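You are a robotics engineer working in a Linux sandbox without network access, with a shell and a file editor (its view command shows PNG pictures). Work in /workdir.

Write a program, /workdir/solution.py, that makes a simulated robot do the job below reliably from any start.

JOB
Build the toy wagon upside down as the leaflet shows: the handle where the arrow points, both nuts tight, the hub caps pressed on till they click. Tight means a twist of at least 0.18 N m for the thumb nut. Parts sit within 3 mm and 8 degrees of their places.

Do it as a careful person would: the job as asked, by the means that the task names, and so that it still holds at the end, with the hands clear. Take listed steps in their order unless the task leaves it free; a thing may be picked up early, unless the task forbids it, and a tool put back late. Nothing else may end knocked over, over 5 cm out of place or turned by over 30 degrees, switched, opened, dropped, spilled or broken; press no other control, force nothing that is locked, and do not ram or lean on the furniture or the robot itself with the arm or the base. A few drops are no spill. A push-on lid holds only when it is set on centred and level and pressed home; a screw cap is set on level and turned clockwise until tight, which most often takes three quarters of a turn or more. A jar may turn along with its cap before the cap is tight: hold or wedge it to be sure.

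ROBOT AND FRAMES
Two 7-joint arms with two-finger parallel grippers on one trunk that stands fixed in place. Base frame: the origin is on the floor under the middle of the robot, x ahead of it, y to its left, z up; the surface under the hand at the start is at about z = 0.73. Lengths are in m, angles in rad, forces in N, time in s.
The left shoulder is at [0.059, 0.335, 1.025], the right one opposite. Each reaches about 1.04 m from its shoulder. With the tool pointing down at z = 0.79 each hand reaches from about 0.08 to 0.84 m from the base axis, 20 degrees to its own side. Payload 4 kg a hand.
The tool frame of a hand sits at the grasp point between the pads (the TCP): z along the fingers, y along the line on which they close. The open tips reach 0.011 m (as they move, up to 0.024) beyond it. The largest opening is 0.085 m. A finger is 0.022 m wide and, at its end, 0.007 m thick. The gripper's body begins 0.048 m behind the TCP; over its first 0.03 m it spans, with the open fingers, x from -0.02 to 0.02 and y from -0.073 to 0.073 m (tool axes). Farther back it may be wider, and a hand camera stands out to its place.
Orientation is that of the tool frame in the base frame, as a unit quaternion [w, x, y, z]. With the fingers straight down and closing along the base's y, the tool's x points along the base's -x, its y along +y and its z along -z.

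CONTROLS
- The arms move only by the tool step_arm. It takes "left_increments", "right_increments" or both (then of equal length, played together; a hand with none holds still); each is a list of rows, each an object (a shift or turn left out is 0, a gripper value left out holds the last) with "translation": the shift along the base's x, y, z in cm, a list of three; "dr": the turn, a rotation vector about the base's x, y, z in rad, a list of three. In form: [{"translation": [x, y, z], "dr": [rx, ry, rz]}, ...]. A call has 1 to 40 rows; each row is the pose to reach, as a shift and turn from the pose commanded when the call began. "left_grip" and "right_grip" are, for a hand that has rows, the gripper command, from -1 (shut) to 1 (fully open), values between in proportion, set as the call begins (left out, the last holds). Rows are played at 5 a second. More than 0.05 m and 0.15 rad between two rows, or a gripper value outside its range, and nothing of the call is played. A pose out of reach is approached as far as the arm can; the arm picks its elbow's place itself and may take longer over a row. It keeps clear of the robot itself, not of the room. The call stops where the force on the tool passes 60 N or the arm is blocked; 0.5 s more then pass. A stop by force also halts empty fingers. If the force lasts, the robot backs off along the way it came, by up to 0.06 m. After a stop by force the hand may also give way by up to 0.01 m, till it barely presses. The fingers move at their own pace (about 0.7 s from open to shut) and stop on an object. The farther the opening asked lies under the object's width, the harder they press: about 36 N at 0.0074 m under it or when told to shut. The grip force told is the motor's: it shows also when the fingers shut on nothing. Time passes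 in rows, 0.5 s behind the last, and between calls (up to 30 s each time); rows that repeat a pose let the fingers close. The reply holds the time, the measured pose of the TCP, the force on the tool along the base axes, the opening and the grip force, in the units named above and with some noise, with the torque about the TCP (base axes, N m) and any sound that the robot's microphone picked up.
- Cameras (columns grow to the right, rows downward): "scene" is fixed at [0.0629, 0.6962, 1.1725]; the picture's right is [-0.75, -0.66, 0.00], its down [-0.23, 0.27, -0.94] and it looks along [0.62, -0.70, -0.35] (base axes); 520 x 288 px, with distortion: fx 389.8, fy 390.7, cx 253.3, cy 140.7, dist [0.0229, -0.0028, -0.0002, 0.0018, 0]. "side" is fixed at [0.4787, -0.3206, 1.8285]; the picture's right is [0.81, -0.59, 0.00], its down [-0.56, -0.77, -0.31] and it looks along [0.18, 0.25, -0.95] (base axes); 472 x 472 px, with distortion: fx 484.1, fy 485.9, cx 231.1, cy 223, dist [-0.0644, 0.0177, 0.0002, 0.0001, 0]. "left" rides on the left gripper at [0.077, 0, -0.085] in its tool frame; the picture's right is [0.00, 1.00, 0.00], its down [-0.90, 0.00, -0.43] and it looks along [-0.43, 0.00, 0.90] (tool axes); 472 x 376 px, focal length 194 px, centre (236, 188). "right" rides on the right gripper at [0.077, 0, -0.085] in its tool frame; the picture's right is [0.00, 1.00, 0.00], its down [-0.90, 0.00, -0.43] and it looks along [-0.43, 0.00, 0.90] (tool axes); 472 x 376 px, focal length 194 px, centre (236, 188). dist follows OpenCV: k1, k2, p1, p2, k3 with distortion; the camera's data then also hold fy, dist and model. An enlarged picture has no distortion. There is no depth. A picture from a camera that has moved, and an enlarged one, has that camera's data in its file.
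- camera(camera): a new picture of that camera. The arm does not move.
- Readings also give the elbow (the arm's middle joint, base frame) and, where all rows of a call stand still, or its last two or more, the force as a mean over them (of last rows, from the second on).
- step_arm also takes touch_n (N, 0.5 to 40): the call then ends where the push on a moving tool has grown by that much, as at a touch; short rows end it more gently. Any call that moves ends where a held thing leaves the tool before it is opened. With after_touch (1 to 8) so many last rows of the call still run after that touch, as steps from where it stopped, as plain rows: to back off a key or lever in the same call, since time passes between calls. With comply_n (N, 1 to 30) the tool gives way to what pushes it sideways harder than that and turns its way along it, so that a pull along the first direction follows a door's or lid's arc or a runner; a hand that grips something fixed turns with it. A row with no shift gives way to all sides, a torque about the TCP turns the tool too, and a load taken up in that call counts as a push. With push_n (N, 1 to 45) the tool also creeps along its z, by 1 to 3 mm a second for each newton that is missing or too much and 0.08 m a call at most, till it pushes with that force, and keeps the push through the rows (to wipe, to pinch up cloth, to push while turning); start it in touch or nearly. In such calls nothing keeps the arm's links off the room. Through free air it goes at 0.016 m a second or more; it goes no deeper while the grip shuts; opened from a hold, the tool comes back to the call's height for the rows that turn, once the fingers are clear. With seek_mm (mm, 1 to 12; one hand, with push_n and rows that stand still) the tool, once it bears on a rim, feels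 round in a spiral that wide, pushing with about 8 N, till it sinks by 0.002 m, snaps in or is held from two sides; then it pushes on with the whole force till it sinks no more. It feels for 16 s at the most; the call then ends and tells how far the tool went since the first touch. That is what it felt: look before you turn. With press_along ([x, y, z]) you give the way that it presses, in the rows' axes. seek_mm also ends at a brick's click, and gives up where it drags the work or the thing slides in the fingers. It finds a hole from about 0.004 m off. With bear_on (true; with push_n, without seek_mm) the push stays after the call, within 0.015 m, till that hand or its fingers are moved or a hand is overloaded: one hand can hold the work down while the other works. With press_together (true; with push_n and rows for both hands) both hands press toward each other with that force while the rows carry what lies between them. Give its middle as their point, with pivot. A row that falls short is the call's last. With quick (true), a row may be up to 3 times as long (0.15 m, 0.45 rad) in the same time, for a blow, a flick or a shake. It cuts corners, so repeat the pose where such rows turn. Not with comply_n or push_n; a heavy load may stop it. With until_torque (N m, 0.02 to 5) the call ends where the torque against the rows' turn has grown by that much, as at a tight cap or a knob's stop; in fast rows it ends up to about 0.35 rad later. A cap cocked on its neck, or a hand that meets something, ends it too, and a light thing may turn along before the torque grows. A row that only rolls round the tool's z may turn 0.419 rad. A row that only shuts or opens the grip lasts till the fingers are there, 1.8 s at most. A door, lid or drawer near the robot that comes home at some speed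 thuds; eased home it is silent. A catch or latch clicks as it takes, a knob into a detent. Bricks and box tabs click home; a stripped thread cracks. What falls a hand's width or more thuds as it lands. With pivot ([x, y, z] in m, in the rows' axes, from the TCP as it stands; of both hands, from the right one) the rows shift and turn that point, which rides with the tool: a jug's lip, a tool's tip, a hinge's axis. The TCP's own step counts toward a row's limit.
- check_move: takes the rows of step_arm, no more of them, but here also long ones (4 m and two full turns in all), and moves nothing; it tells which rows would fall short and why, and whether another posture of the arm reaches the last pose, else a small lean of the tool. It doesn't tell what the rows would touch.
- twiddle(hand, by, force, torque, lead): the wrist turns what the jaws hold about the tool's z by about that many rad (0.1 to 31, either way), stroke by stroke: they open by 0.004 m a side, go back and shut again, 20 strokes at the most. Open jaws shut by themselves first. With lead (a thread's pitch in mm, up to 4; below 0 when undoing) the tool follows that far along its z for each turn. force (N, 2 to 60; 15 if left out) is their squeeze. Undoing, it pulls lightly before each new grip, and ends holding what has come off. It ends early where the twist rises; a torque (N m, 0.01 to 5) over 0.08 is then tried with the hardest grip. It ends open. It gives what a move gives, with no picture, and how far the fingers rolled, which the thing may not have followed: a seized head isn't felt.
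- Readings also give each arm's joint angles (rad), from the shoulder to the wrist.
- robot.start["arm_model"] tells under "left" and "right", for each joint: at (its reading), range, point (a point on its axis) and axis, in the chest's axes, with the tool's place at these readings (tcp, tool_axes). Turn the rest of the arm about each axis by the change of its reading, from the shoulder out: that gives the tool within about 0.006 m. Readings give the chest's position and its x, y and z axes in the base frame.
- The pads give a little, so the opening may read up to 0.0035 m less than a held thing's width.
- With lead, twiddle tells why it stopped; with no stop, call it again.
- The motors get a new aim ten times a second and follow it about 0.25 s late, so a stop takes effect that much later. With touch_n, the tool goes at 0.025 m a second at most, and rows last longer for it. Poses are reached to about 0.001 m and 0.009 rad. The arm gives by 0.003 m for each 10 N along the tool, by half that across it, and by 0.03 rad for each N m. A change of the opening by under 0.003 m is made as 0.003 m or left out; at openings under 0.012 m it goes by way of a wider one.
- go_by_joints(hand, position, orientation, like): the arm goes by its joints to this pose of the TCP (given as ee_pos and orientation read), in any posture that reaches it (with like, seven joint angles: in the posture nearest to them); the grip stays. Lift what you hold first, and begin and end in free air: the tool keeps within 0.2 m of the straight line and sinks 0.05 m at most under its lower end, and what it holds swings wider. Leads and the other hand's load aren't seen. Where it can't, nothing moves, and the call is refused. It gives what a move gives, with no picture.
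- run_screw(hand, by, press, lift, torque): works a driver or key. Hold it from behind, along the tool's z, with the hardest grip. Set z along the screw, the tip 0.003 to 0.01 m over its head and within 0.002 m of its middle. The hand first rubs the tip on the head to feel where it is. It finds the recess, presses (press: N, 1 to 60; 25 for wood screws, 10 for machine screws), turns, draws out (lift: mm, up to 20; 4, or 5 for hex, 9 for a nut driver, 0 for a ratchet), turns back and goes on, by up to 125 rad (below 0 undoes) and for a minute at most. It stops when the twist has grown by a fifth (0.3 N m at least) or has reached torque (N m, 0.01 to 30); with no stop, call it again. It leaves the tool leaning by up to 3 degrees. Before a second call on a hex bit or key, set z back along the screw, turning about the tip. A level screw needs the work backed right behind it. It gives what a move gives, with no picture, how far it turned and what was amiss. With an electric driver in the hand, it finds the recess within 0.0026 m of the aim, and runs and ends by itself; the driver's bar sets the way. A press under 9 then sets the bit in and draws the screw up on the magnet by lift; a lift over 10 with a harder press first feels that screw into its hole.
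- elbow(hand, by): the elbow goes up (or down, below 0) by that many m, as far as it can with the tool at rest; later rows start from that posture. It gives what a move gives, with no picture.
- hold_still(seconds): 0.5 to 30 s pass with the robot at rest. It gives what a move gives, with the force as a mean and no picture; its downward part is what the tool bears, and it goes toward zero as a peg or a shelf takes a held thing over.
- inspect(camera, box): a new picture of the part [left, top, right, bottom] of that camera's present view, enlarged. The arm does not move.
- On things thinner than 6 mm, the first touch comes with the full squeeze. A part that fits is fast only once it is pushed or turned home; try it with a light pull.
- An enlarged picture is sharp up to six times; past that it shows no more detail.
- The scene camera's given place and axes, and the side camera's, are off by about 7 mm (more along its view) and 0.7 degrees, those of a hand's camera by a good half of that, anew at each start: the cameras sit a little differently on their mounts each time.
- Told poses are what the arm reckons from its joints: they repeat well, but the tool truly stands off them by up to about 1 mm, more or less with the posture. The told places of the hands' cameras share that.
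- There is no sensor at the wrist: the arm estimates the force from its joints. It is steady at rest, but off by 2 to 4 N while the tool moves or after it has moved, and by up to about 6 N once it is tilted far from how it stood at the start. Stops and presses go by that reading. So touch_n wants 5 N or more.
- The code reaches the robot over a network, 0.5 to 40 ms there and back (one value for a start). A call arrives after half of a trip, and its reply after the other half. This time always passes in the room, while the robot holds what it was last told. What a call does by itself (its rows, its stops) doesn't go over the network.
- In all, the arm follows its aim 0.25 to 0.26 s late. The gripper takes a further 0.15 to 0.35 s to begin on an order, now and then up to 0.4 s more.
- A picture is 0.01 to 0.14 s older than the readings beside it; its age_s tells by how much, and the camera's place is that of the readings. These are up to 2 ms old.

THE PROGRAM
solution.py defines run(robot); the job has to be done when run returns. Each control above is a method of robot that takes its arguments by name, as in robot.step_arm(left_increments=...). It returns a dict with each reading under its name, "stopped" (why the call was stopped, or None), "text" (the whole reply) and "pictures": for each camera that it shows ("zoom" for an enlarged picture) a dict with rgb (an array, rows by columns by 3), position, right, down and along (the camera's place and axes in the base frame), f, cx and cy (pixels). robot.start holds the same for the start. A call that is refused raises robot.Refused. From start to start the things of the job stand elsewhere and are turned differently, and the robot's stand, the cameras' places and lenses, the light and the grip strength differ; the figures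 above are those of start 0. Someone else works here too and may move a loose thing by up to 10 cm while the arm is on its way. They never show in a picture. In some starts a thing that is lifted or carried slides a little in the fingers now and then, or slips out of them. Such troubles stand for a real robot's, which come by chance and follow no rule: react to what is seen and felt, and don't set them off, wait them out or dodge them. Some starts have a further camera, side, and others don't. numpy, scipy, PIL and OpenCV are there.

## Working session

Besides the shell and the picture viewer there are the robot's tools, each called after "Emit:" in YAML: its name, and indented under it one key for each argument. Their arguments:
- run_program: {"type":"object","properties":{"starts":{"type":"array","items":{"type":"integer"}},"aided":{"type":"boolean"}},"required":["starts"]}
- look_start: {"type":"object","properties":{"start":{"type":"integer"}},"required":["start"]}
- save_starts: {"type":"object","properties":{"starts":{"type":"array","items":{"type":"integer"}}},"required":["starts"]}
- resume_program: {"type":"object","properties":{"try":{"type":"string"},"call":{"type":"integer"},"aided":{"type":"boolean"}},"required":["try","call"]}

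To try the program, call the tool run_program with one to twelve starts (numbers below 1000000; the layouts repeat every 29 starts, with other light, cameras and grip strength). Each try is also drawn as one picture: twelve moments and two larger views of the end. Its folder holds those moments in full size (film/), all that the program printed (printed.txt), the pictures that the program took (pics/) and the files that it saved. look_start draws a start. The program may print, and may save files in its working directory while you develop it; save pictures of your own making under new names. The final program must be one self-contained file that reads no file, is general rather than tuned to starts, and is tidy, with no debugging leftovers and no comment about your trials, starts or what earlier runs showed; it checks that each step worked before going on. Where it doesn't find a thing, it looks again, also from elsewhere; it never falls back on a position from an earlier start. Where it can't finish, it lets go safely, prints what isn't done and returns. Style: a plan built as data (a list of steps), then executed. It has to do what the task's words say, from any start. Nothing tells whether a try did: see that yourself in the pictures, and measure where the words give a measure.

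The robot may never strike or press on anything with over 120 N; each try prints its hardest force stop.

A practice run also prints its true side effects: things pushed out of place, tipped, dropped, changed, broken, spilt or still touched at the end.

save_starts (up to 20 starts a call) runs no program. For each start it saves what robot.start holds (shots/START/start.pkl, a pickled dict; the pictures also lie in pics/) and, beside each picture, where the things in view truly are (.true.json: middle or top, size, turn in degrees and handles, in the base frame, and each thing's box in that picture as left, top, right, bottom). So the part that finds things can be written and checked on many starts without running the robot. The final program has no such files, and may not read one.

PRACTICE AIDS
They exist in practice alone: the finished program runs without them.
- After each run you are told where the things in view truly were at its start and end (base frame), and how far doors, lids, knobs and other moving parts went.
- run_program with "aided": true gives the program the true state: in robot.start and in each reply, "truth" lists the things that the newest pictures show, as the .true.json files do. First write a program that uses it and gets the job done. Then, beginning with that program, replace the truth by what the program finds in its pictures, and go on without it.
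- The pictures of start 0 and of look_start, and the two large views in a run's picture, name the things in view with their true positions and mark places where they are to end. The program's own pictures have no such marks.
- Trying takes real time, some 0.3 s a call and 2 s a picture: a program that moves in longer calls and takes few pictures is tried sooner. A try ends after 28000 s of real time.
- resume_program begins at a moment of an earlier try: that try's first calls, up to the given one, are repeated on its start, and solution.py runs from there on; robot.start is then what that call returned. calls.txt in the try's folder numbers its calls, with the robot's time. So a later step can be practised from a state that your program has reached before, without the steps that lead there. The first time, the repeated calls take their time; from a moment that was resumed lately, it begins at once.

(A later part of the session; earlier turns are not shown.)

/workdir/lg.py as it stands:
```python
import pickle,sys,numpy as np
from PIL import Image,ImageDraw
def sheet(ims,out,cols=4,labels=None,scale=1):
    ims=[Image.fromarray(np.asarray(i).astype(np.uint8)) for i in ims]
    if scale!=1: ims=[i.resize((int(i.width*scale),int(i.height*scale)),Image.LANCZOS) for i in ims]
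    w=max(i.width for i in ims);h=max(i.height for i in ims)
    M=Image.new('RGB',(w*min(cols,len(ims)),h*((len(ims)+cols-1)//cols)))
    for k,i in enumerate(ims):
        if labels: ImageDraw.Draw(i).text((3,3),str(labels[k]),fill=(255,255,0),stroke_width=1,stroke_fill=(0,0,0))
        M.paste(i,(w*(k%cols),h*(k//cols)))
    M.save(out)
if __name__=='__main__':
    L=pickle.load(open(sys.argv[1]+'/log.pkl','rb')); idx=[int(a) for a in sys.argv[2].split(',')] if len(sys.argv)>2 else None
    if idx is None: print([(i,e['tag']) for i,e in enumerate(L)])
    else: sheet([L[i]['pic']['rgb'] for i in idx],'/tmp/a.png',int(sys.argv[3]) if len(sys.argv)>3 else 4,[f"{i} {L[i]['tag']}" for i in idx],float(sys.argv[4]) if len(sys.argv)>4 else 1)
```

```bash
cd /workdir && cat dev/40_arm.py dev/50_cell.py dev/90_run.py
```

```text
# ---------------------------------------------------------------- the arms

UPPER_ARM, FOREARM, WRIST = 0.421, 0.314, 0.309   # the last from the wrist to the grasp point
REACH = 0.724                   # farthest from shoulder to wrist
OPEN, PAD = 85 * MM, 11 * MM    # widest opening; half a finger's width
ELBOW_UP = vec(0, 0.07, 0, 1.93, 0, 0.67, 0)   # joint angles of a parked arm
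FINGERS_DOWN = np.diag([1.0, -1.0, -1.0])
HAND_CAMERA = Pose(vec(0.077, 0, -0.085), np.array([[0, -0.9026, -0.4305], [1, 0, 0], [0, -0.4305, 0.9026]]))


class Trouble(Exception):
    """A step did not go as it should; it may be tried again after a new look."""


def tool_axes(heading, lean=0.0, bank=0.0):
    """Tool axes with the camera toward heading; lean raises the camera, bank tips the fingers sideways."""
    return turn(heading * Z) @ turn(bank * X) @ turn(-lean * Y) @ FINGERS_DOWN


def tip_depth(opening):
    """How far the finger tips reach beyond the grasp point."""
    return np.sqrt(0.0571 ** 2 - (opening / 2 - 0.0048) ** 2) - 0.0325


def finger_boxes(opening):
    tip, y = tip_depth(opening), opening / 2
    parts = [(PAD, y, y + 0.0075, tip - 0.01, tip), (PAD, y, y + 0.011, tip - 0.038, tip - 0.01),
             (0.0135, y + 0.003, y + 0.026, tip - 0.06, tip - 0.037), (0.02, y, y + 0.036, -0.05, tip - 0.058)]
    return [Box(vec(-x, s * y0, z0), vec(x, s * y1, z1)) for x, y0, y1, z0, z1 in parts for s in (1, -1)]


PALM = mm_box((-20, -73, -100), (20, 73, -48))
HAND_BOXES = [PALM, mm_box((-58, -45, -300), (45, 45, -85)), mm_box((40, -14, -125), (105, 14, -83)),
              mm_box((0, -50, -195), (90, 50, -150))]


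def clearance(tool, opening, cloud):
    """The least gap between the hand and a cloud of points or, but for the finger tips, the table."""
    boxes = finger_boxes(opening) + HAND_BOXES
    lowest = [tool.at(box.corners())[:, 2].min() - TABLE for box in (boxes[:2] + boxes[4:])]
    if min(lowest[:2]) < 0:
        return -1.0
    near = tool.local(cloud)
    near = near[np.all((near > (-0.09, -0.11, -0.33)) & (near < (0.135, 0.11, 0.055)), axis=1)]
    gaps = [box.distance(near).min() for box in boxes] if len(near) else []
    return min(gaps + [min(lowest[2:]) - 5 * MM, 0.03])


class Arm:
    """One arm with its gripper and its camera."""

    def __init__(self, cell, name):
        self.cell, self.name, self.side = cell, name, SIDES[name]
        self.shoulder = vec(0.059, 0.335 * self.side, 1.025)
        self.park = Pose(vec(0.515, 0.3 * self.side, 1.04), tool_axes(0, 0.47))
        self.lens = View(cell.robot.start['pictures'][name])   # serves to foresee what the camera will show
        self.mount, self.gain, self.calibrated = np.zeros(6), np.ones(3), False
        self.load = None  # the part in the fingers, posed in the tool's frame
        self.source = None  # where that part was taken from
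        self.bias = np.zeros(3)  # how far off this arm's camera sees the wagon when parked

    def reading(self, name):
        return self.cell.readings[f'{self.name}_{name}']

    @property
    def pose(self):
        w, x, y, z = self.reading('orientation')
        return Pose(self.reading('ee_pos'), Rotation.from_quat([x, y, z, w]).as_matrix())

    @property
    def opening(self):
        return self.reading('grip_width')

    @property
    def force(self):
        return vec(*self.reading('ft_force'))

    @property
    def cloud(self):
        return np.concatenate([box.moved(self.pose).surface(12 * MM) for box in finger_boxes(self.opening) + HAND_BOXES])

    def attitude(self, pose):
        """Heading, lean and bank of the tool; the heading is counted within the wrist's range."""
        middle = bearing(pose.p - WRIST * pose.z - self.shoulder)
        heading = middle + wrap(bearing(pose.y) + np.pi / 2 - middle)
        bank = -np.arcsin(np.clip(pose.y[2], -1, 1))
        x = pose.x @ tool_axes(heading, 0, bank)
        return vec(heading, np.arctan2(-x[2], x[0]), bank)

    def wrist_joints(self, pose):
        """Roll, bend and twist of the wrist at a pose, with the elbow up and a little out."""
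        to_wrist = pose.p - WRIST * pose.z - self.shoulder
        span, along = norm(to_wrist), unit(to_wrist)
        hinge = turn(-0.25 * self.side * along) @ unit(np.cross(Z, along))
        dip = np.arccos(np.clip((span ** 2 + FOREARM ** 2 - UPPER_ARM ** 2) / (2 * span * FOREARM), -1, 1))
        forearm = turn(dip * hinge) @ along
        bend = unit(np.cross(forearm, pose.z))
        return (np.arctan2(np.cross(hinge, bend) @ forearm, hinge @ bend), angle_between(forearm, pose.z),
                np.arctan2(bend @ pose.x, -bend @ pose.y))

    def ease(self, pose):
        """How easily the arm takes a pose: 1 at best, below 0 if it can't."""
        wrist = pose.p - WRIST * pose.z
        span = norm(wrist - self.shoulder)
        if not 0.3 < span < REACH:
            return -1.0
        roll, bend, twist = self.wrist_joints(pose)
        return min(1.0, (REACH - span) / 0.03, (self.side * wrist[1] + 0.08) / 0.08,
                   (1.25 - angle_between(pose.z, -Z)) / 0.2, (2.2 - abs(roll)) / 0.4,
                   (bend - 0.2) / 0.2, (1.95 - bend) / 0.2, (2.6 - abs(twist)) / 0.4)

    def path(self, start, end, spacing):
        """Poses from start to end, at most spacing apart, that keep the wrist within its range and a little bent."""
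        first, last = self.attitude(start), self.attitude(end)
        if norm(rotvec(end.R @ start.R.T)) < 0.3:
            last[0] = first[0] + wrap(last[0] - first[0])
        for dip in (0.0, 0.2, 0.4):
            count = int(max(norm(end.p - start.p) / spacing, (norm(last - first) + 2 * dip) / 0.11)) + 1
            poses = [Pose(start.p + t * (end.p - start.p), tool_axes(*(first + t * (last - first) - 4 * t * (1 - t) * dip * Y)))
                     for t in np.arange(1, count + 1) / count]
            if abs(last[0] - first[0]) < 0.8 or min(self.wrist_joints(pose)[1] for pose in poses) > 0.18:
                break
        return poses

    def is_at(self, pose):
        return norm(self.pose.p - pose.p) < 5 * MM and norm(rotvec(self.pose.R @ pose.R.T)) < 0.05

    def rows(self, poses):
        start = self.pose
        return {f'{self.name}_increments': [
            {'translation': list(100 * (pose.p - start.p)), 'dr': list(rotvec(pose.R @ start.R.T))} for pose in poses]}

    def play(self, poses, grip=None, **options):
        if grip is not None:
            options[f'{self.name}_grip'] = float(np.clip(2 * grip / OPEN - 1, -1, 1))
        return self.cell.call('step_arm', **self.rows(poses), **options)

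    def move(self, target, speed=0.2):
        """Goes straight to a pose, and raises Trouble if it doesn't get there."""
        for _ in range(4):
            poses = self.path(self.pose, target, speed / 5)
            stopped = self.play(poses[:39] + poses[:39][-1:])['stopped']
            if stopped:
                raise Trouble(f'the {self.name} arm was {stopped}')
            if self.is_at(target):
                return
            if len(poses) < 40:
                self.cell.call('elbow', hand=self.name, by=0.15)
        raise Trouble(f'the {self.name} arm did not get to its pose')

    def creep(self, *targets, touch=8.0, step=4 * MM):
        """Goes slowly, and so more exactly, through some poses; tells whether a touch stopped it twice."""
        poses = [pose for start, end in zip((self.pose,) + targets, targets) for pose in self.path(start, end, step)]
        for _ in range(2):
            if not self.play(poses + poses[-1:], touch_n=touch)['stopped']:
                return False
            poses = poses[np.argmin([norm(pose.p - self.pose.p) for pose in poses]):]
        return True

    def straighten(self):
        """Parks the arm, from free air, with its elbow up; the elbow wanders as the arm works."""
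        if not self.is_at(self.park) or np.abs(self.reading('joint angles') - ELBOW_UP).max() > 0.35:
            x, y, z, w = Rotation.from_matrix(self.park.R).as_quat()
            self.cell.call('go_by_joints', hand=self.name, position=list(self.park.p),
                           orientation=[w, x, y, z], like=list(ELBOW_UP))

    def grip(self, opening):
        self.play([self.pose] * 6, grip=opening)

    def look(self, points=None, box=None, margin=8 * MM):
        """An enlarged picture of some points, or of a box in the camera's view."""
        if box is None:
            self.lens.camera = self.pose * HAND_CAMERA
            pixels = self.lens.project(points)
            pad = margin * self.lens.scale(points.mean(axis=0)) + 4
            low, high = pixels.min(axis=0) - pad, pixels.max(axis=0) + pad
            span = np.clip(np.max((high - low) / self.lens.size), 1 / 6, 1) * self.lens.size
            low = np.clip((low + high - span) / 2, 0, self.lens.size - span)
            box = [*low, *(low + span)]
        reply = self.cell.robot.inspect(camera=self.name, box=[int(round(b)) for b in box])
        return View(reply['pictures']['zoom'], self.mount, self.gain)

    def aimed_at(self, point, heading, lean, distance, up=0.6, side=0.0):
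        """The tool pose whose camera sees a point at a distance, up and side radians off the tool's z."""
        R = tool_axes(heading, lean)
        ray = R @ unit(vec(-np.sin(up), np.tan(side), np.cos(up)))
        return Pose(point - distance * ray - R @ HAND_CAMERA.p, R)



# ---------------------------------------------------------------- the work cell

ON_TABLE = vec(6 * MM, 6 * MM, 0.4 * MM, 0.004, 0.004, 0.1)   # how far off a thing on the table may be
LEANING = vec(6 * MM, 6 * MM, 3 * MM, 0.1, 0.1, 0.1)          # the same for one that may lean on something
GOOD_FIT = 0.62                                               # least share of edge points that must agree


def gap_to(thing, cloud, enough=0.03):
    """The least gap between a thing and a cloud of points, up to enough."""
    near = cloud[np.linalg.norm(cloud - thing.middle, axis=1) < thing.kind.radius + enough]
    return min([box.distance(near).min() for box in thing.boxes if len(near)] + [enough])


class Cell:
    """The robot, and what it knows of the things on the table."""

    def __init__(self, robot):
        self.robot, self.readings = robot, robot.start
        self.arms = [Arm(self, name) for name in SIDES]
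        self.bed = None
        self.things = []   # loose parts and fixtures
        self.misses = []   # things that were not there when a hand came for them
        self.fitted = []   # steps whose part is on the wagon
        self.fast = set()  # steps whose nut was felt to be tight, or whose cap was heard to click
        self.clicks = 0

    def call(self, name, **arguments):
        try:
            self.readings = getattr(self.robot, name)(**arguments)
        except self.robot.Refused as refusal:
            raise Trouble(f'the robot refused: {refusal}') from None
        self.clicks += any(word in str(self.readings.get('heard')) for word in ('snap', 'click'))
        for arm in self.arms:
            if arm.load and (arm.opening < 4 * MM or 'left the tool' in str(self.readings['stopped'])):
                kind, arm.load = arm.load.kind, None
                raise Trouble(f'the {kind.name} slipped out of the fingers')
        return self.readings

    def other(self, arm):
        return self.arms[arm is self.arms[0]]

    def wagon(self):
        return [Thing(BED, self.bed)] + [Thing(step.kind, self.bed * step.slot) for step in self.fitted] if self.bed else []

    def cloud(self, but=None):
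        return np.concatenate([np.zeros((1, 3))] + [thing.cloud for thing in self.wagon() + self.things if thing is not but])

    def room(self, arm, tool, cloud):
        """The least gap that the hand and its load would have at a pose."""
        gap = clearance(tool, arm.opening, cloud)
        if arm.load:
            load = Thing(arm.load.kind, tool * arm.load.pose)
            gap = min(gap, gap_to(load, cloud), load.cloud[:, 2].min() - TABLE)
        return gap

    def travel(self, arm, target):
        """Goes up, across and down to a pose, no higher than it takes to clear everything."""
        cloud, start = np.concatenate([self.cloud(), self.other(arm).cloud]), arm.pose
        for height in np.arange(min(start.p[2], target.p[2]), 1.1, 0.01):
            up, over = (pose.shifted(max(height - pose.p[2], 0) * Z) for pose in (start, target))
            if all(self.room(arm, pose, cloud) > 10 * MM for pose in [up] + arm.path(up, over, 0.012)):
                break
        if up.p[2] > start.p[2]:
            arm.move(up, 0.1)
        arm.move(over)
        if over.p[2] > target.p[2]:
            arm.move(target, 0.1)

    def park(self, arm):
        if self.bed and not arm.is_at(arm.park):
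            self.travel(arm, arm.park)
        arm.straighten()

    def screens(self, arm, tool):
        """What may hide things from the hand's camera."""
        boxes = finger_boxes(arm.opening) + [PALM] + (arm.load.boxes if arm.load else [])
        return [box.grown(1.5 * MM).moved(tool) for box in boxes]

    def neighbours(self, thing):
        """The bulk of the other things that stand near a thing."""
        others = [other for other in self.wagon() + self.things
                  if (other.kind is thing.kind) * 0.012 <= norm(other.middle - thing.middle) < other.kind.radius + 0.12]
        return [box for other in others for box in other.boxes]

    def in_sight(self, arm, tool, points, boxes):
        """The share of points that the hand's camera would show from a tool pose, past some boxes."""
        arm.lens.camera, arm.lens.screens = tool * HAND_CAMERA, self.screens(arm, tool) + boxes
        return float(np.mean(arm.lens.shows(points)))

    def picture(self, arm, points, margin, boxes=()):
        view = arm.look(points, margin=margin)
        view.screens = self.screens(arm, arm.pose) + list(boxes)
        return view


def flat(pose):
    """The nearest pose that stands on the table."""
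    return upright(vec(*pose.p[:2], TABLE), pose.yaw)


def own_spread(kind, spread, R=np.eye(3)):
    """How far a part may be off along and about its own axes, from a spread along the axes that R takes it to.
    A round part's turn about its axis can't be seen, so it is not fitted."""
    spread = np.sqrt(spread.reshape(2, 3) ** 2 @ R ** 2).ravel()
    return spread * (1, 1, 1, 1, 1, 1e-3) if kind.drum is not None else spread


def lying_spread(kind, pose):
    settled = kind is not WHEEL and np.abs(angle_between(pose.z, Z) - vec(*kind.tilts)).min() < 0.03
    return own_spread(kind, ON_TABLE if settled else LEANING, pose.R)


def outline_points(shape, pose):
    return pose.at(np.concatenate([edge.points for edge in shape(Z)]))


# Views of the arrow that tell a camera's mount error: heading, lean, up and side, for the left hand.
CALIBRATION = [(0.35, 0.3, 0.1, 0.45), (0.35, 0.0, 0.55, 0.45), (-0.8, 0.3, 0.55, -0.45),
               (-1.57, 0.7, 0.1, -0.45), (-2.4, 0.0, 0.1, -0.45), (-2.4, 0.0, 0.55, 0.0)]
APART = [vec(x, 0, z) for z in (0, 0.02, 0.04) for x in (0, -0.02, -0.04, -0.06)]


def calibrate(cell, arm):
    """Finds how the hand's camera truly sits on its mount, from several views of the bed's arrow."""
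    views, matches = [], []
    for heading, lean, up, side in CALIBRATION:
        tool = arm.aimed_at(cell.bed.at(DECK * Z), heading * arm.side, lean, 0.2, up, side * arm.side)
        tool = next((pose for pose in (tool.shifted(shift) for shift in APART)
                     if arm.ease(pose) > 0 and cell.room(arm, pose, cell.cloud()) > 20 * MM), None)
        if tool is None:
            continue
        cell.travel(arm, tool)
        view = cell.picture(arm, cell.bed.at(ARROW), 18 * MM)
        fit = fit_shape([view], bed_edges, cell.bed, vec(0.01, 0.01, 0.01, 0.02, 0.02, 0.05), 18 * MM)
        if fit.support > 0.7 and fit.count > 60:
            views.append(view)
            matches.append(match_edges(view, bed_edges, fit.pose, 3))
    if len(views) < 5:
        raise Trouble(f'the {arm.name} camera got too few views of the arrow')

    def bed_at(x):
        return cell.bed.nudged(vec(x[6], x[7], 0, 0, 0, x[8]))

    def errors(x):
        own = x[9:].reshape(-1, 4)   # each view's own small shift, and its glare
        return np.concatenate([misfit(view, match, bed_at(x), glare, view.told.nudged(x[:6]).shifted(shift)) * match.found
                               for view, match, (*shift, glare) in zip(views, matches, own)]
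                              + [0.7 * (own / vec(0.3 * MM, 0.3 * MM, 0.3 * MM, GLARE)).ravel()])

    x = least_squares(errors, np.zeros(9 + 4 * len(views)), x_scale='jac', loss='soft_l1').x
    if np.abs(x[9:].reshape(-1, 4)[:, :3]).max() > 2.5 * MM:
        raise Trouble('the bed moved while it was being looked at')
    arm.mount, arm.calibrated, cell.bed = x[:6], True, bed_at(x)


# ---------------------------------------------------------------- the job

ATTEMPTS = 7


def clear_way(cell):
    """Moves aside what lies where the bed has to go."""
    sweep = [BED.boxes[0].grown(12 * MM).moved(pose) for _, way in tows(cell.bed) for pose in way]
    room = sweep + wagon_room(WORKPLACE)

    def aside(thing):
        holds = [(arm, hold) for arm, hold in product(cell.arms, HOLDS[thing.kind])
                 if arm.side * thing.middle[1] >= 0 and hold.fits and (hold.sink or hold.cost < 0.1)]
        return staging_transfer(cell, thing, holds, room)

    for _ in range(8):
        in_way = [thing for thing in cell.things if thing.kind in (WASHER, NUT, CAP) and intrudes(thing, room)
                  or thing.kind in (BEAM, HANDLE) and intrudes(thing, sweep)]
        transfer = next(filter(None, map(aside, in_way)), None)
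        if transfer is None:
            return
        carry_out(cell, transfer)
        survey(cell)


def prepare(cell):
    """Gets the cameras and the bed ready for the first part."""
    for arm in cell.arms:
        if not arm.calibrated:
            calibrate(cell, arm)
            survey(cell)
    for _ in range(4):
        if cell.fitted or bed_in_reach(cell.bed):
            return
        clear_way(cell)
        slide_bed(cell, tows(cell.bed)[0][0])
        survey(cell)


def recover(cell):
    """Puts back what is held, frees the fingers and parks both arms."""
    for arm in cell.arms:
        if arm.load:
            with suppress(Trouble):
                tool = arm.source * arm.load.pose.inverse()
                cell.travel(arm, tool.shifted(25 * MM * Z))
                arm.creep(tool, touch=6)
        arm.load = None
        with suppress(Trouble):
            if not arm.is_at(arm.park):
                if arm.opening > 2 * MM and arm.reading('gripper_force') > 10:
                    arm.grip(min(arm.opening + 2 * CLEAR, OPEN))
                arm.play([arm.pose.shifted(k * 0.015 * Z) for k in (1, 2, 3)])
    for arm in cell.arms:
        try:
            cell.park(arm)
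        except Trouble:
            with suppress(Trouble):
                arm.play(arm.path(arm.pose, Pose(arm.park.p, arm.pose.R), 0.04))
                arm.straighten()


def review(cell, step):
    """Brings the list of fitted parts in line with what shows of a step's part; returns its pose there, or None."""
    pose = examine(cell, step)
    if (pose is None) == (step in cell.fitted):
        cell.fitted = [other for other in cell.fitted if other != step] + [step] * (pose is not None)
        cell.fast.discard(step)
        survey(cell)
    return pose


def accomplish(cell, step):
    """Does a step and checks it, trying again after any trouble; returns what is amiss in the end, or None."""
    fault = 'it does not sit as it should'
    for attempt in range(ATTEMPTS + 1):
        try:
            if attempt or cell.bed is None:
                survey(cell)
            prepare(cell)
            pose = review(cell, step) if attempt else None
            if is_home(cell, step, pose):
                return None
            if attempt < ATTEMPTS:
                fit_part(cell, step) if pose is None else mend(cell, step, pose)
        except Trouble as trouble:
            fault = str(trouble)
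            recover(cell)
    return fault


def confirmed(cell, step):
    """Whether a step is seen to hold at the end; a washer is hidden by then."""
    with suppress(Trouble):
        return step in cell.fitted and (step.kind is WASHER or is_home(cell, step, examine(cell, step)))
    return False


def run(robot):
    cell = Cell(robot)
    for step in PLAN:
        fault = accomplish(cell, step)
        if fault:
            print(f'Trouble with the {step}: {fault}.')
        if step not in cell.fitted:
            break
    undone = [str(step) for step in PLAN if not confirmed(cell, step)]
    print(f"Not done: {', '.join(undone)}." if undone else 'The wagon is built.')
```

```bash
cd /workdir && cat dev/harness.py fv.py; ls runs/026_start102
```

```text
# ================================================================ development harness
import pickle, time, traceback, sys, os
np.set_printoptions(precision=1, suppress=True, linewidth=220)
_H = dict(calls=0, fits=[], t0=time.time(), truth={}, checkpoints=[], surveys=[], cell=None, cpu0=time.process_time())
def note(*a):
    with open('out.txt', 'a') as f: f.write(' '.join(str(x) for x in a) + '\n')
def mmv(v): return np.round(np.asarray(v) * 1000, 1)
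def swivel(r, h):
    w, x, y, z = r[h + '_orientation']; P = Pose(r[h + '_ee_pos'], Rotation.from_quat([x, y, z, w]).as_matrix()); S = vec(.059, .335 * SIDES[h], 1.025)
    u = unit(P.p - WRIST * P.z - S); e = np.array(r[h + '_elbow']) - S; out = unit(np.cross(Z, u)); up = np.cross(u, out); q = r[h + '_joint angles']
    _H.setdefault('joints', []).append((_H['calls'], h, q, P.p, P.R))
    return 'sw %.1f q %.1f %.1f %.1f' % (np.arctan2(e @ out * SIDES[h], e @ up), *q[4:])
class Spy:
    def __init__(s, r): s._r = r; s.start = r.start; s.Refused = r.Refused
    def __getattr__(s, name):
        def f(**k):
            _H['calls'] += 1; _H.setdefault('wall0', time.strftime('%H:%M:%S'))
            t1 = time.time(); r = getattr(s._r, name)(**k); t1 = time.time() - t1
            if r.get('truth') is not None: _H['last_truth'] = r['truth']
            if 'left_ee_pos' in r:
                hs = [h for h in SIDES if h + '_increments' in k or k.get('hand') == h] or list(SIDES)
                extra = {a: b for a, b in r.items() if a not in STD and 'allow' not in a and 'mean' not in a and 'still press' not in a and not a.startswith('stopped')}
                opts = {a: (np.round(b, 2) if isinstance(b, (float, list)) else b) for a, b in k.items() if 'incr' not in a and a not in ('hand', 'position', 'orientation', 'like', 'touch_n')}
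                fr = sys._getframe(1); names = []
                while fr and len(names) < 6: names.append(fr.f_code.co_name); fr = fr.f_back
                who = next((n for n in names if n not in ('call', 'play', 'move', 'creep', 'grip', 'wrapped')), '')
                for h in hs:
                    note(f"  #{_H['calls']} {r['time']:.0f}s {who} {name if name != 'step_arm' else len(k[h + '_increments'])} {h[0]}", mmv(r[h + '_ee_pos']), 'F', np.array(r[h + '_ft_force']),
                         'Tz %.2f' % r[h + '_ft_torque'][2] if name == 'twiddle' or 'push_n' in k or 'until_torque' in k else '', swivel(r, h), 'w %.1f/%.0f' % (1000 * r[h + '_grip_width'], r[h + '_gripper_force']), opts or '', str(r['stopped'] or '').replace('the force on the tool changed by as much as was asked; the commanded pose now lies on the row\'s line, as far along as the tool got', 'TOUCH').replace('stopped in row', 'row'), extra or '', 'REAL %.0f' % t1 if t1 > 8 else '')
            return r
        return f
STD = {'time', 'text', 'stopped', 'pictures', 'truth', 'chest position', 'chest axes'} | {f'{h}_{k}' for h in SIDES for k in ('ee_pos', 'orientation', 'ft_force', 'ft_torque', 'grip_width', 'gripper_force', 'joint angles', 'elbow')}
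def pack(view):
    return dict(jpg=cv2.imencode('.png', np.clip(view.rgb, 0, 255).round().astype('u1'))[1], f=view.f, centre=view.centre, told=(view.told.p, view.told.R), camera=(view.camera.p, view.camera.R),
                screens=[(b.low, b.high, b.pose.p, b.pose.R) for b in view.screens])
_fit_shape = fit_shape
def fit_shape(views, shape, prior, spread, reach=4 * MM):
    fit = _fit_shape(views, shape, prior, spread, reach)
    fr = sys._getframe(1); names = []
    while fr and len(names) < 6: names.append(fr.f_code.co_name); fr = fr.f_back
    if 'identify' in names or 'examine' in names:
        _H['last_fits'] = _H.get('last_fits', []) + [(views, fit)]
        return fit
    who = next((n for n in names if n not in ('close_look', 'grasp', 'sight', 'wrapped')), '')
    _H['fits'].append(dict(view=pack(views[0]), shape=shape.__name__, prior=(prior.p, prior.R), pose=(fit.pose.p, fit.pose.R), spread=spread, reach=reach, support=fit.support, who=who, call=_H['calls'], truth=_H.get('last_truth')))
    note(f"  fit{len(_H['fits']) - 1} {who} {shape.__name__} sup {fit.support:.2f} n {fit.count} at", mmv(fit.pose.p), 'd', mmv(fit.pose.p - prior.p), 'dr', np.degrees(rotvec(fit.pose.R @ prior.R.T)))
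    return fit
def traced(name, show=lambda *a, **k: ''):
    fn = globals()[name]
    def wrapped(*a, **k):
        note(f"{name} {show(*a, **k)} [#{_H['calls']} cpu {time.process_time() - _H['cpu0']:.0f} real {time.time() - _H['t0']:.0f}]")
        try: return fn(*a, **k)
        except Trouble as e:
            if not getattr(e, 'noted', 0): note('TROUBLE', name, e); e.noted = 1
            raise
    globals()[name] = wrapped
def show_transfer(cell, t):
    a = lambda p: np.round(t.arm.attitude(p * t.hold.tool), 2).tolist()
    return f"{t.arm.name} {t.thing.kind.name} {mmv(t.pose.p)} {a(t.pose)} -> {mmv(t.target.p)} {a(t.target)} score {t.score:.2f}"
def checkpoint(cell, step):
    _H['cell'] = cell
    _H['checkpoints'].append(dict(call=_H['calls'], step=str(step), mounts=[a.mount.tolist() for a in cell.arms], gains=[a.gain.tolist() for a in cell.arms], cal=[a.calibrated for a in cell.arms],
                                  bed=[*cell.bed.p.tolist(), cell.bed.yaw], fitted=[PLAN.index(s) for s in cell.fitted], fixtures=[(t.kind.name, t.pose.p.tolist(), t.pose.yaw) for t in cell.things if t.kind not in HOLDS]))
    return step
_examine = examine
def examine(cell, step):
    _H['last_fits'] = []; r = _examine(cell, step); views, fit = max(_H['last_fits'], key=lambda e: e[1].support); place = cell.bed * step.slot
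    _H.setdefault('exams', []).append(dict(views=[pack(v) for v in views], step=PLAN.index(step), on=step in cell.fitted, bed=(cell.bed.p, cell.bed.R), pose=(fit.pose.p, fit.pose.R), support=fit.support, truth=_H.get('last_truth')))
    note(f"  exam{len(_H['exams']) - 1} {step} on={step in cell.fitted} sup {fit.support:.2f} n {fit.count} off", mmv(place.local(fit.pose.p)), np.degrees(rotvec(place.R.T @ fit.pose.R)))
    return r
def truth_things(T):
    out = []
    for t in T:
        c, yaw, n = np.array(t['centre']), np.radians(t['yaw']), t['name']
        foot = vec(c[0], c[1], t['foot_top_z'][0])
        if n == 'wagon bed': out.append(Thing(BED, upright(foot, wrap(yaw + np.pi / 2))))
        if n == 'axle beam': out.append(Thing(BEAM, upright(foot, yaw)))
        if n == 'wagon handle': out.append(Thing(HANDLE, upright(foot - 0.0717 * level(yaw + np.pi / 2), yaw + np.pi / 2)))
        if n == 'thick washer': out.append(Thing(WASHER, upright(foot)))
        if n == 'thumb nut': out.append(Thing(NUT, upright(foot)))
        if n == 'hub cap': out.append(Thing(CAP, upright(foot)))
        if n == 'wagon wheel':
            z = level(yaw + np.pi / 2)
            out.append(Thing(WHEEL, Pose(c, np.stack([Z, np.cross(z, Z), z], axis=1)) if t['tilt'] > 45 else upright(c)))
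        if n == 'hub cap' and t['tilt'] > 45: out[-1].pose = upright(c)
    return out
def truth_survey(cell):
    found = []
    for arm in cell.arms: cell.park(arm) if cell.bed else None
    for arm in cell.arms:
        left = 56 if arm.side < 0 else 126
        v = arm.look(box=[left, 0, left + 290, 231]); T = _H['last_truth']
        _H['surveys'].append(dict(view=pack(v), arm=arm.name, truth=T, fitted=[PLAN.index(s) for s in cell.fitted], opening=arm.opening, tool=(arm.pose.p, arm.pose.R)))
        if cell.bed:
            f = _fit_shape([v], bed_edges, next(t.pose for t in truth_things(T) if t.kind is BED), ON_TABLE); arm.seen = f.pose.p
        found += [t for t in truth_things(T) if not any(t.kind is o.kind and norm(t.pose.p - o.pose.p) < .003 for o in found)]
    cell.bed = next(t.pose for t in found if t.kind is BED)
    for arm in cell.arms: arm.bias = getattr(arm, 'seen', cell.bed.p) - cell.bed.p
    note('  bias', [mmv(a.bias).tolist() for a in cell.arms], 'tilted', [(t['name'], t['centre'], t['yaw'], t['tilt']) for s in _H['surveys'][-2:] for t in s['truth'] if t['centre'][2] < .77 and t['tilt'] > 3 and not (t['name'] == 'wagon wheel' and t['centre'][2] > .762)])
    note('  truth on wagon', [(t.kind.name, mmv(cell.bed.local(t.pose.p)).tolist()) for t in found if t.kind is not BED and t.pose.p[2] > .765], 'bed', mmv(cell.bed.p), round(np.degrees(cell.bed.yaw)))
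    fixtures = [t for t in cell.things if t.kind not in HOLDS]
    if not fixtures:
        for kind, fix, side in ((WHEEL, RACK, 1), (WHEEL, RACK, -1), (WASHER, STAND, 0)):
            a, b = [t.pose.p for t in found if t.kind is kind and t.pose.p[1] * side >= 0]
            fixtures.append(Thing(fix, upright(vec(*(a + b)[:2] / 2, TABLE), bearing(b - a))))
    cell.things = fixtures + [t for t in found if t.kind is not BED and t.pose.p[2] < .768]
def restore(cell, c):
    for a, m, g, k in zip(cell.arms, c['mounts'], c['gains'], c['cal']): a.mount, a.gain, a.calibrated = np.array(m), np.array(g), k
    cell.bed = upright(c['bed'][:3], c['bed'][3]); cell.fitted = [PLAN[i] for i in c['fitted']]; cell.fast = set(cell.fitted)
    cell.things = [Thing(globals()[n.upper()], upright(p, y)) for n, p, y in c['fixtures']]
_Cell = Cell
def Cell(robot):
    if RESUME:
        robot.start = dict(robot.start); robot.start['pictures'] = {h: robot.camera(camera=h)['pictures'][h] for h in SIDES}
        robot.start.update({k: v for k, v in robot.hold_still(seconds=0.5).items() if k != 'pictures'})
    cell = _H['cell'] = _Cell(robot)
    if RESUME: restore(cell, RESUME)
    return cell
_run = run
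def run(robot):
    if RESUME: _H['calls'] = RESUME['call']
    try: (globals().get('experiment') or _run)(Spy(robot))
    except Exception: note(traceback.format_exc()); print(traceback.format_exc()[-150:])
    finally:
        note('END', _H.get('wall0'), time.strftime('%H:%M:%S'), 'calls', _H['calls'], 'cpu %.0f real %.0f' % (time.process_time() - _H['cpu0'], time.time() - _H['t0']))
        pickle.dump({k: _H[k] for k in ('fits', 'checkpoints', 'surveys', 'joints', 'exams', 'ids') if k in _H}, open('log.pkl', 'wb'))
_identify, _overview, _survey = identify, overview, survey
def identify(cell, seed, kind):
    _H['last_fits'] = []; r = _identify(cell, seed, kind); views, fit = next((e for e in _H['last_fits'] if r and e[1].pose is r.pose), None) or max(_H['last_fits'], key=lambda e: e[1].merit)
    _H.setdefault('ids', []).append(dict(view=pack(views[0]), kind=kind.name, ok=bool(r), pose=(fit.pose.p, fit.pose.R), support=fit.support, count=fit.count, strength=seed.strength, call=_H['calls']))
    if not r or fit.support < .8 or seed.strength == 1: note(f"  id{len(_H['ids']) - 1} {kind.name} {'ok' if r else 'NO'} {seed.arm.name[0]} s {seed.strength:.2f} sup {fit.support:.2f}/{fit.count} at", mmv(fit.pose.p), 'tilt %.2f' % angle_between(fit.pose.z, Z))
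    return r
def overview(arm):
    r = _overview(arm); _H['seen'] = _H.get('seen', []) + (_H.get('last_truth') or [])
    _H['surveys'].append(dict(view=pack(r[0]), arm=arm.name, truth=_H.get('last_truth'), fitted=[PLAN.index(s) for s in arm.cell.fitted], opening=arm.opening, tool=(arm.pose.p, arm.pose.R), mount=arm.mount, call=_H['calls']))
    return r
def survey(cell):
    _H['seen'] = []; n, m = len(_H['surveys']), len(_H.get('ids', []))
    try: _survey(cell)
    finally:
        odd = []
        for t in cell.wagon()[:1] + cell.things:
            c = [o for o in _H['seen'] if o['name'].endswith(t.kind.name)]; tilt = np.degrees(angle_between(t.pose.z, Z))
            mid = t.pose.at((t.kind.cloud.min(0) + t.kind.cloud.max(0)) / 2) if t.kind is HANDLE else t.middle
            if c:
                o = min(c, key=lambda o: norm(vec(*o['centre']) - mid)); d = 1000 * norm((vec(*o['centre']) - mid)[:2])
                if d > 3.5 or abs(tilt - o['tilt']) > 8: odd.append('ODD %s %s err %.0f tilt %.0f/%.0f' % (t.kind.name, mmv(mid), d, tilt, o['tilt']))
            if t.kind in HOLDS and abs(tilt - np.degrees(t.kind.tilts[0])) > 8: odd.append('TILTED %s %s %.0f' % (t.kind.name, mmv(mid), tilt))
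        gone = {l.kind.name: missing(cell, l) for l in LOOKS if missing(cell, l)}
        if cell.bed: note(f"  ov{n} x{(len(_H['surveys']) - n) // 2} ids {len(_H.get('ids', [])) - m} bed", mmv(cell.bed.p[:2]), '%.1f' % np.degrees(cell.bed.yaw), 'bias', mmv(cell.arms[0].bias), 'MISSING %s' % gone if gone and all(a.calibrated for a in cell.arms) else '', *odd,
                          *(['leaflet %s %.2f' % (mmv(t.pose.p[:2]), t.pose.yaw) for t in cell.things if t.kind is LEAFLET] if n == 0 else []))
if TRUTH_SURVEY: survey = truth_survey
traced('pick', show_transfer); traced('fit_part', checkpoint)
for _n in ('calibrate', 'slide_bed', 'set_down', 'line_up', 'survey', 'recover', 'mend', 'review'): traced(_n)
if FAST:
    def tighten(cell, arm, step):
        let_go(cell, arm); cell.fast.add(step)
    _is_home = is_home
    def is_home(cell, step, pose): return pose is not None if step.kind is NUT else _is_home(cell, step, pose)
"""fv.py RUN idx,idx|a-b [cols] [scale]: sheet of fits -> /tmp/a.png"""
import sys,glob,pickle
sys.path.insert(0,'/workdir')
exec(''.join(open(f).read() for f in sorted(glob.glob('/workdir/dev/[0-9][0-9]_*.py'))))
from lg import sheet
np.set_printoptions(precision=2,suppress=True,linewidth=200)
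def unpack(d):
    v=View.__new__(View); v.rgb=cv2.imdecode(d['jpg'],1).astype('f4'); v.f=d['f']; v.centre=d['centre']; v.size=vec(*v.rgb.shape[1::-1])
    v.told=Pose(*d['told']); v.camera=Pose(*d['camera']); v.screens=[Box(a,b,Pose(p,R)) for a,b,p,R in d['screens']]; v.channels={}
    return v
def draw(im,v,shape,pose,col=(0,255,255),k=1):
    m=match_edges(v,shape,pose,2); ok=m.found&(np.abs(misfit(v,m,pose,0))<1.3)
    for p,o in zip(v.project(pose.at(m.points)),ok): cv2.circle(im,tuple(int(a) for a in ((p+.5)*k-.5)*16),14 if o else 22,col if o else (255,0,255),-1,cv2.LINE_AA,4)
    return im
def rgb8(v): return np.clip(v.rgb,0,255).astype('u1').copy()
def loadlog(run): return pickle.load(open(f'/workdir/runs/{run}/log.pkl','rb'))
def idxs(s): return [i for p in s.split(',') for i in (range(int(p.split('-')[0]),int(p.split('-')[1])+1) if '-' in p else [int(p)])]
if __name__=='__main__':
    F=loadlog(sys.argv[1])['fits']; I=[i for i in idxs(sys.argv[2]) if i<len(F)]; ims=[]
    for i in I:
        v=unpack(F[i]['view']); ims.append(draw(rgb8(v),v,globals()[F[i]['shape']],Pose(*F[i]['pose'])))
    sheet(ims,'/tmp/a.png',int(sys.argv[3]) if len(sys.argv)>3 else 4,[f"{i} {F[i]['who']} {F[i]['support']:.2f}" for i in I],float(sys.argv[4]) if len(sys.argv)>4 else 1)
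calls.txt
film
film.png
log.pkl
out.txt
pics
printed.txt
solution.py
```

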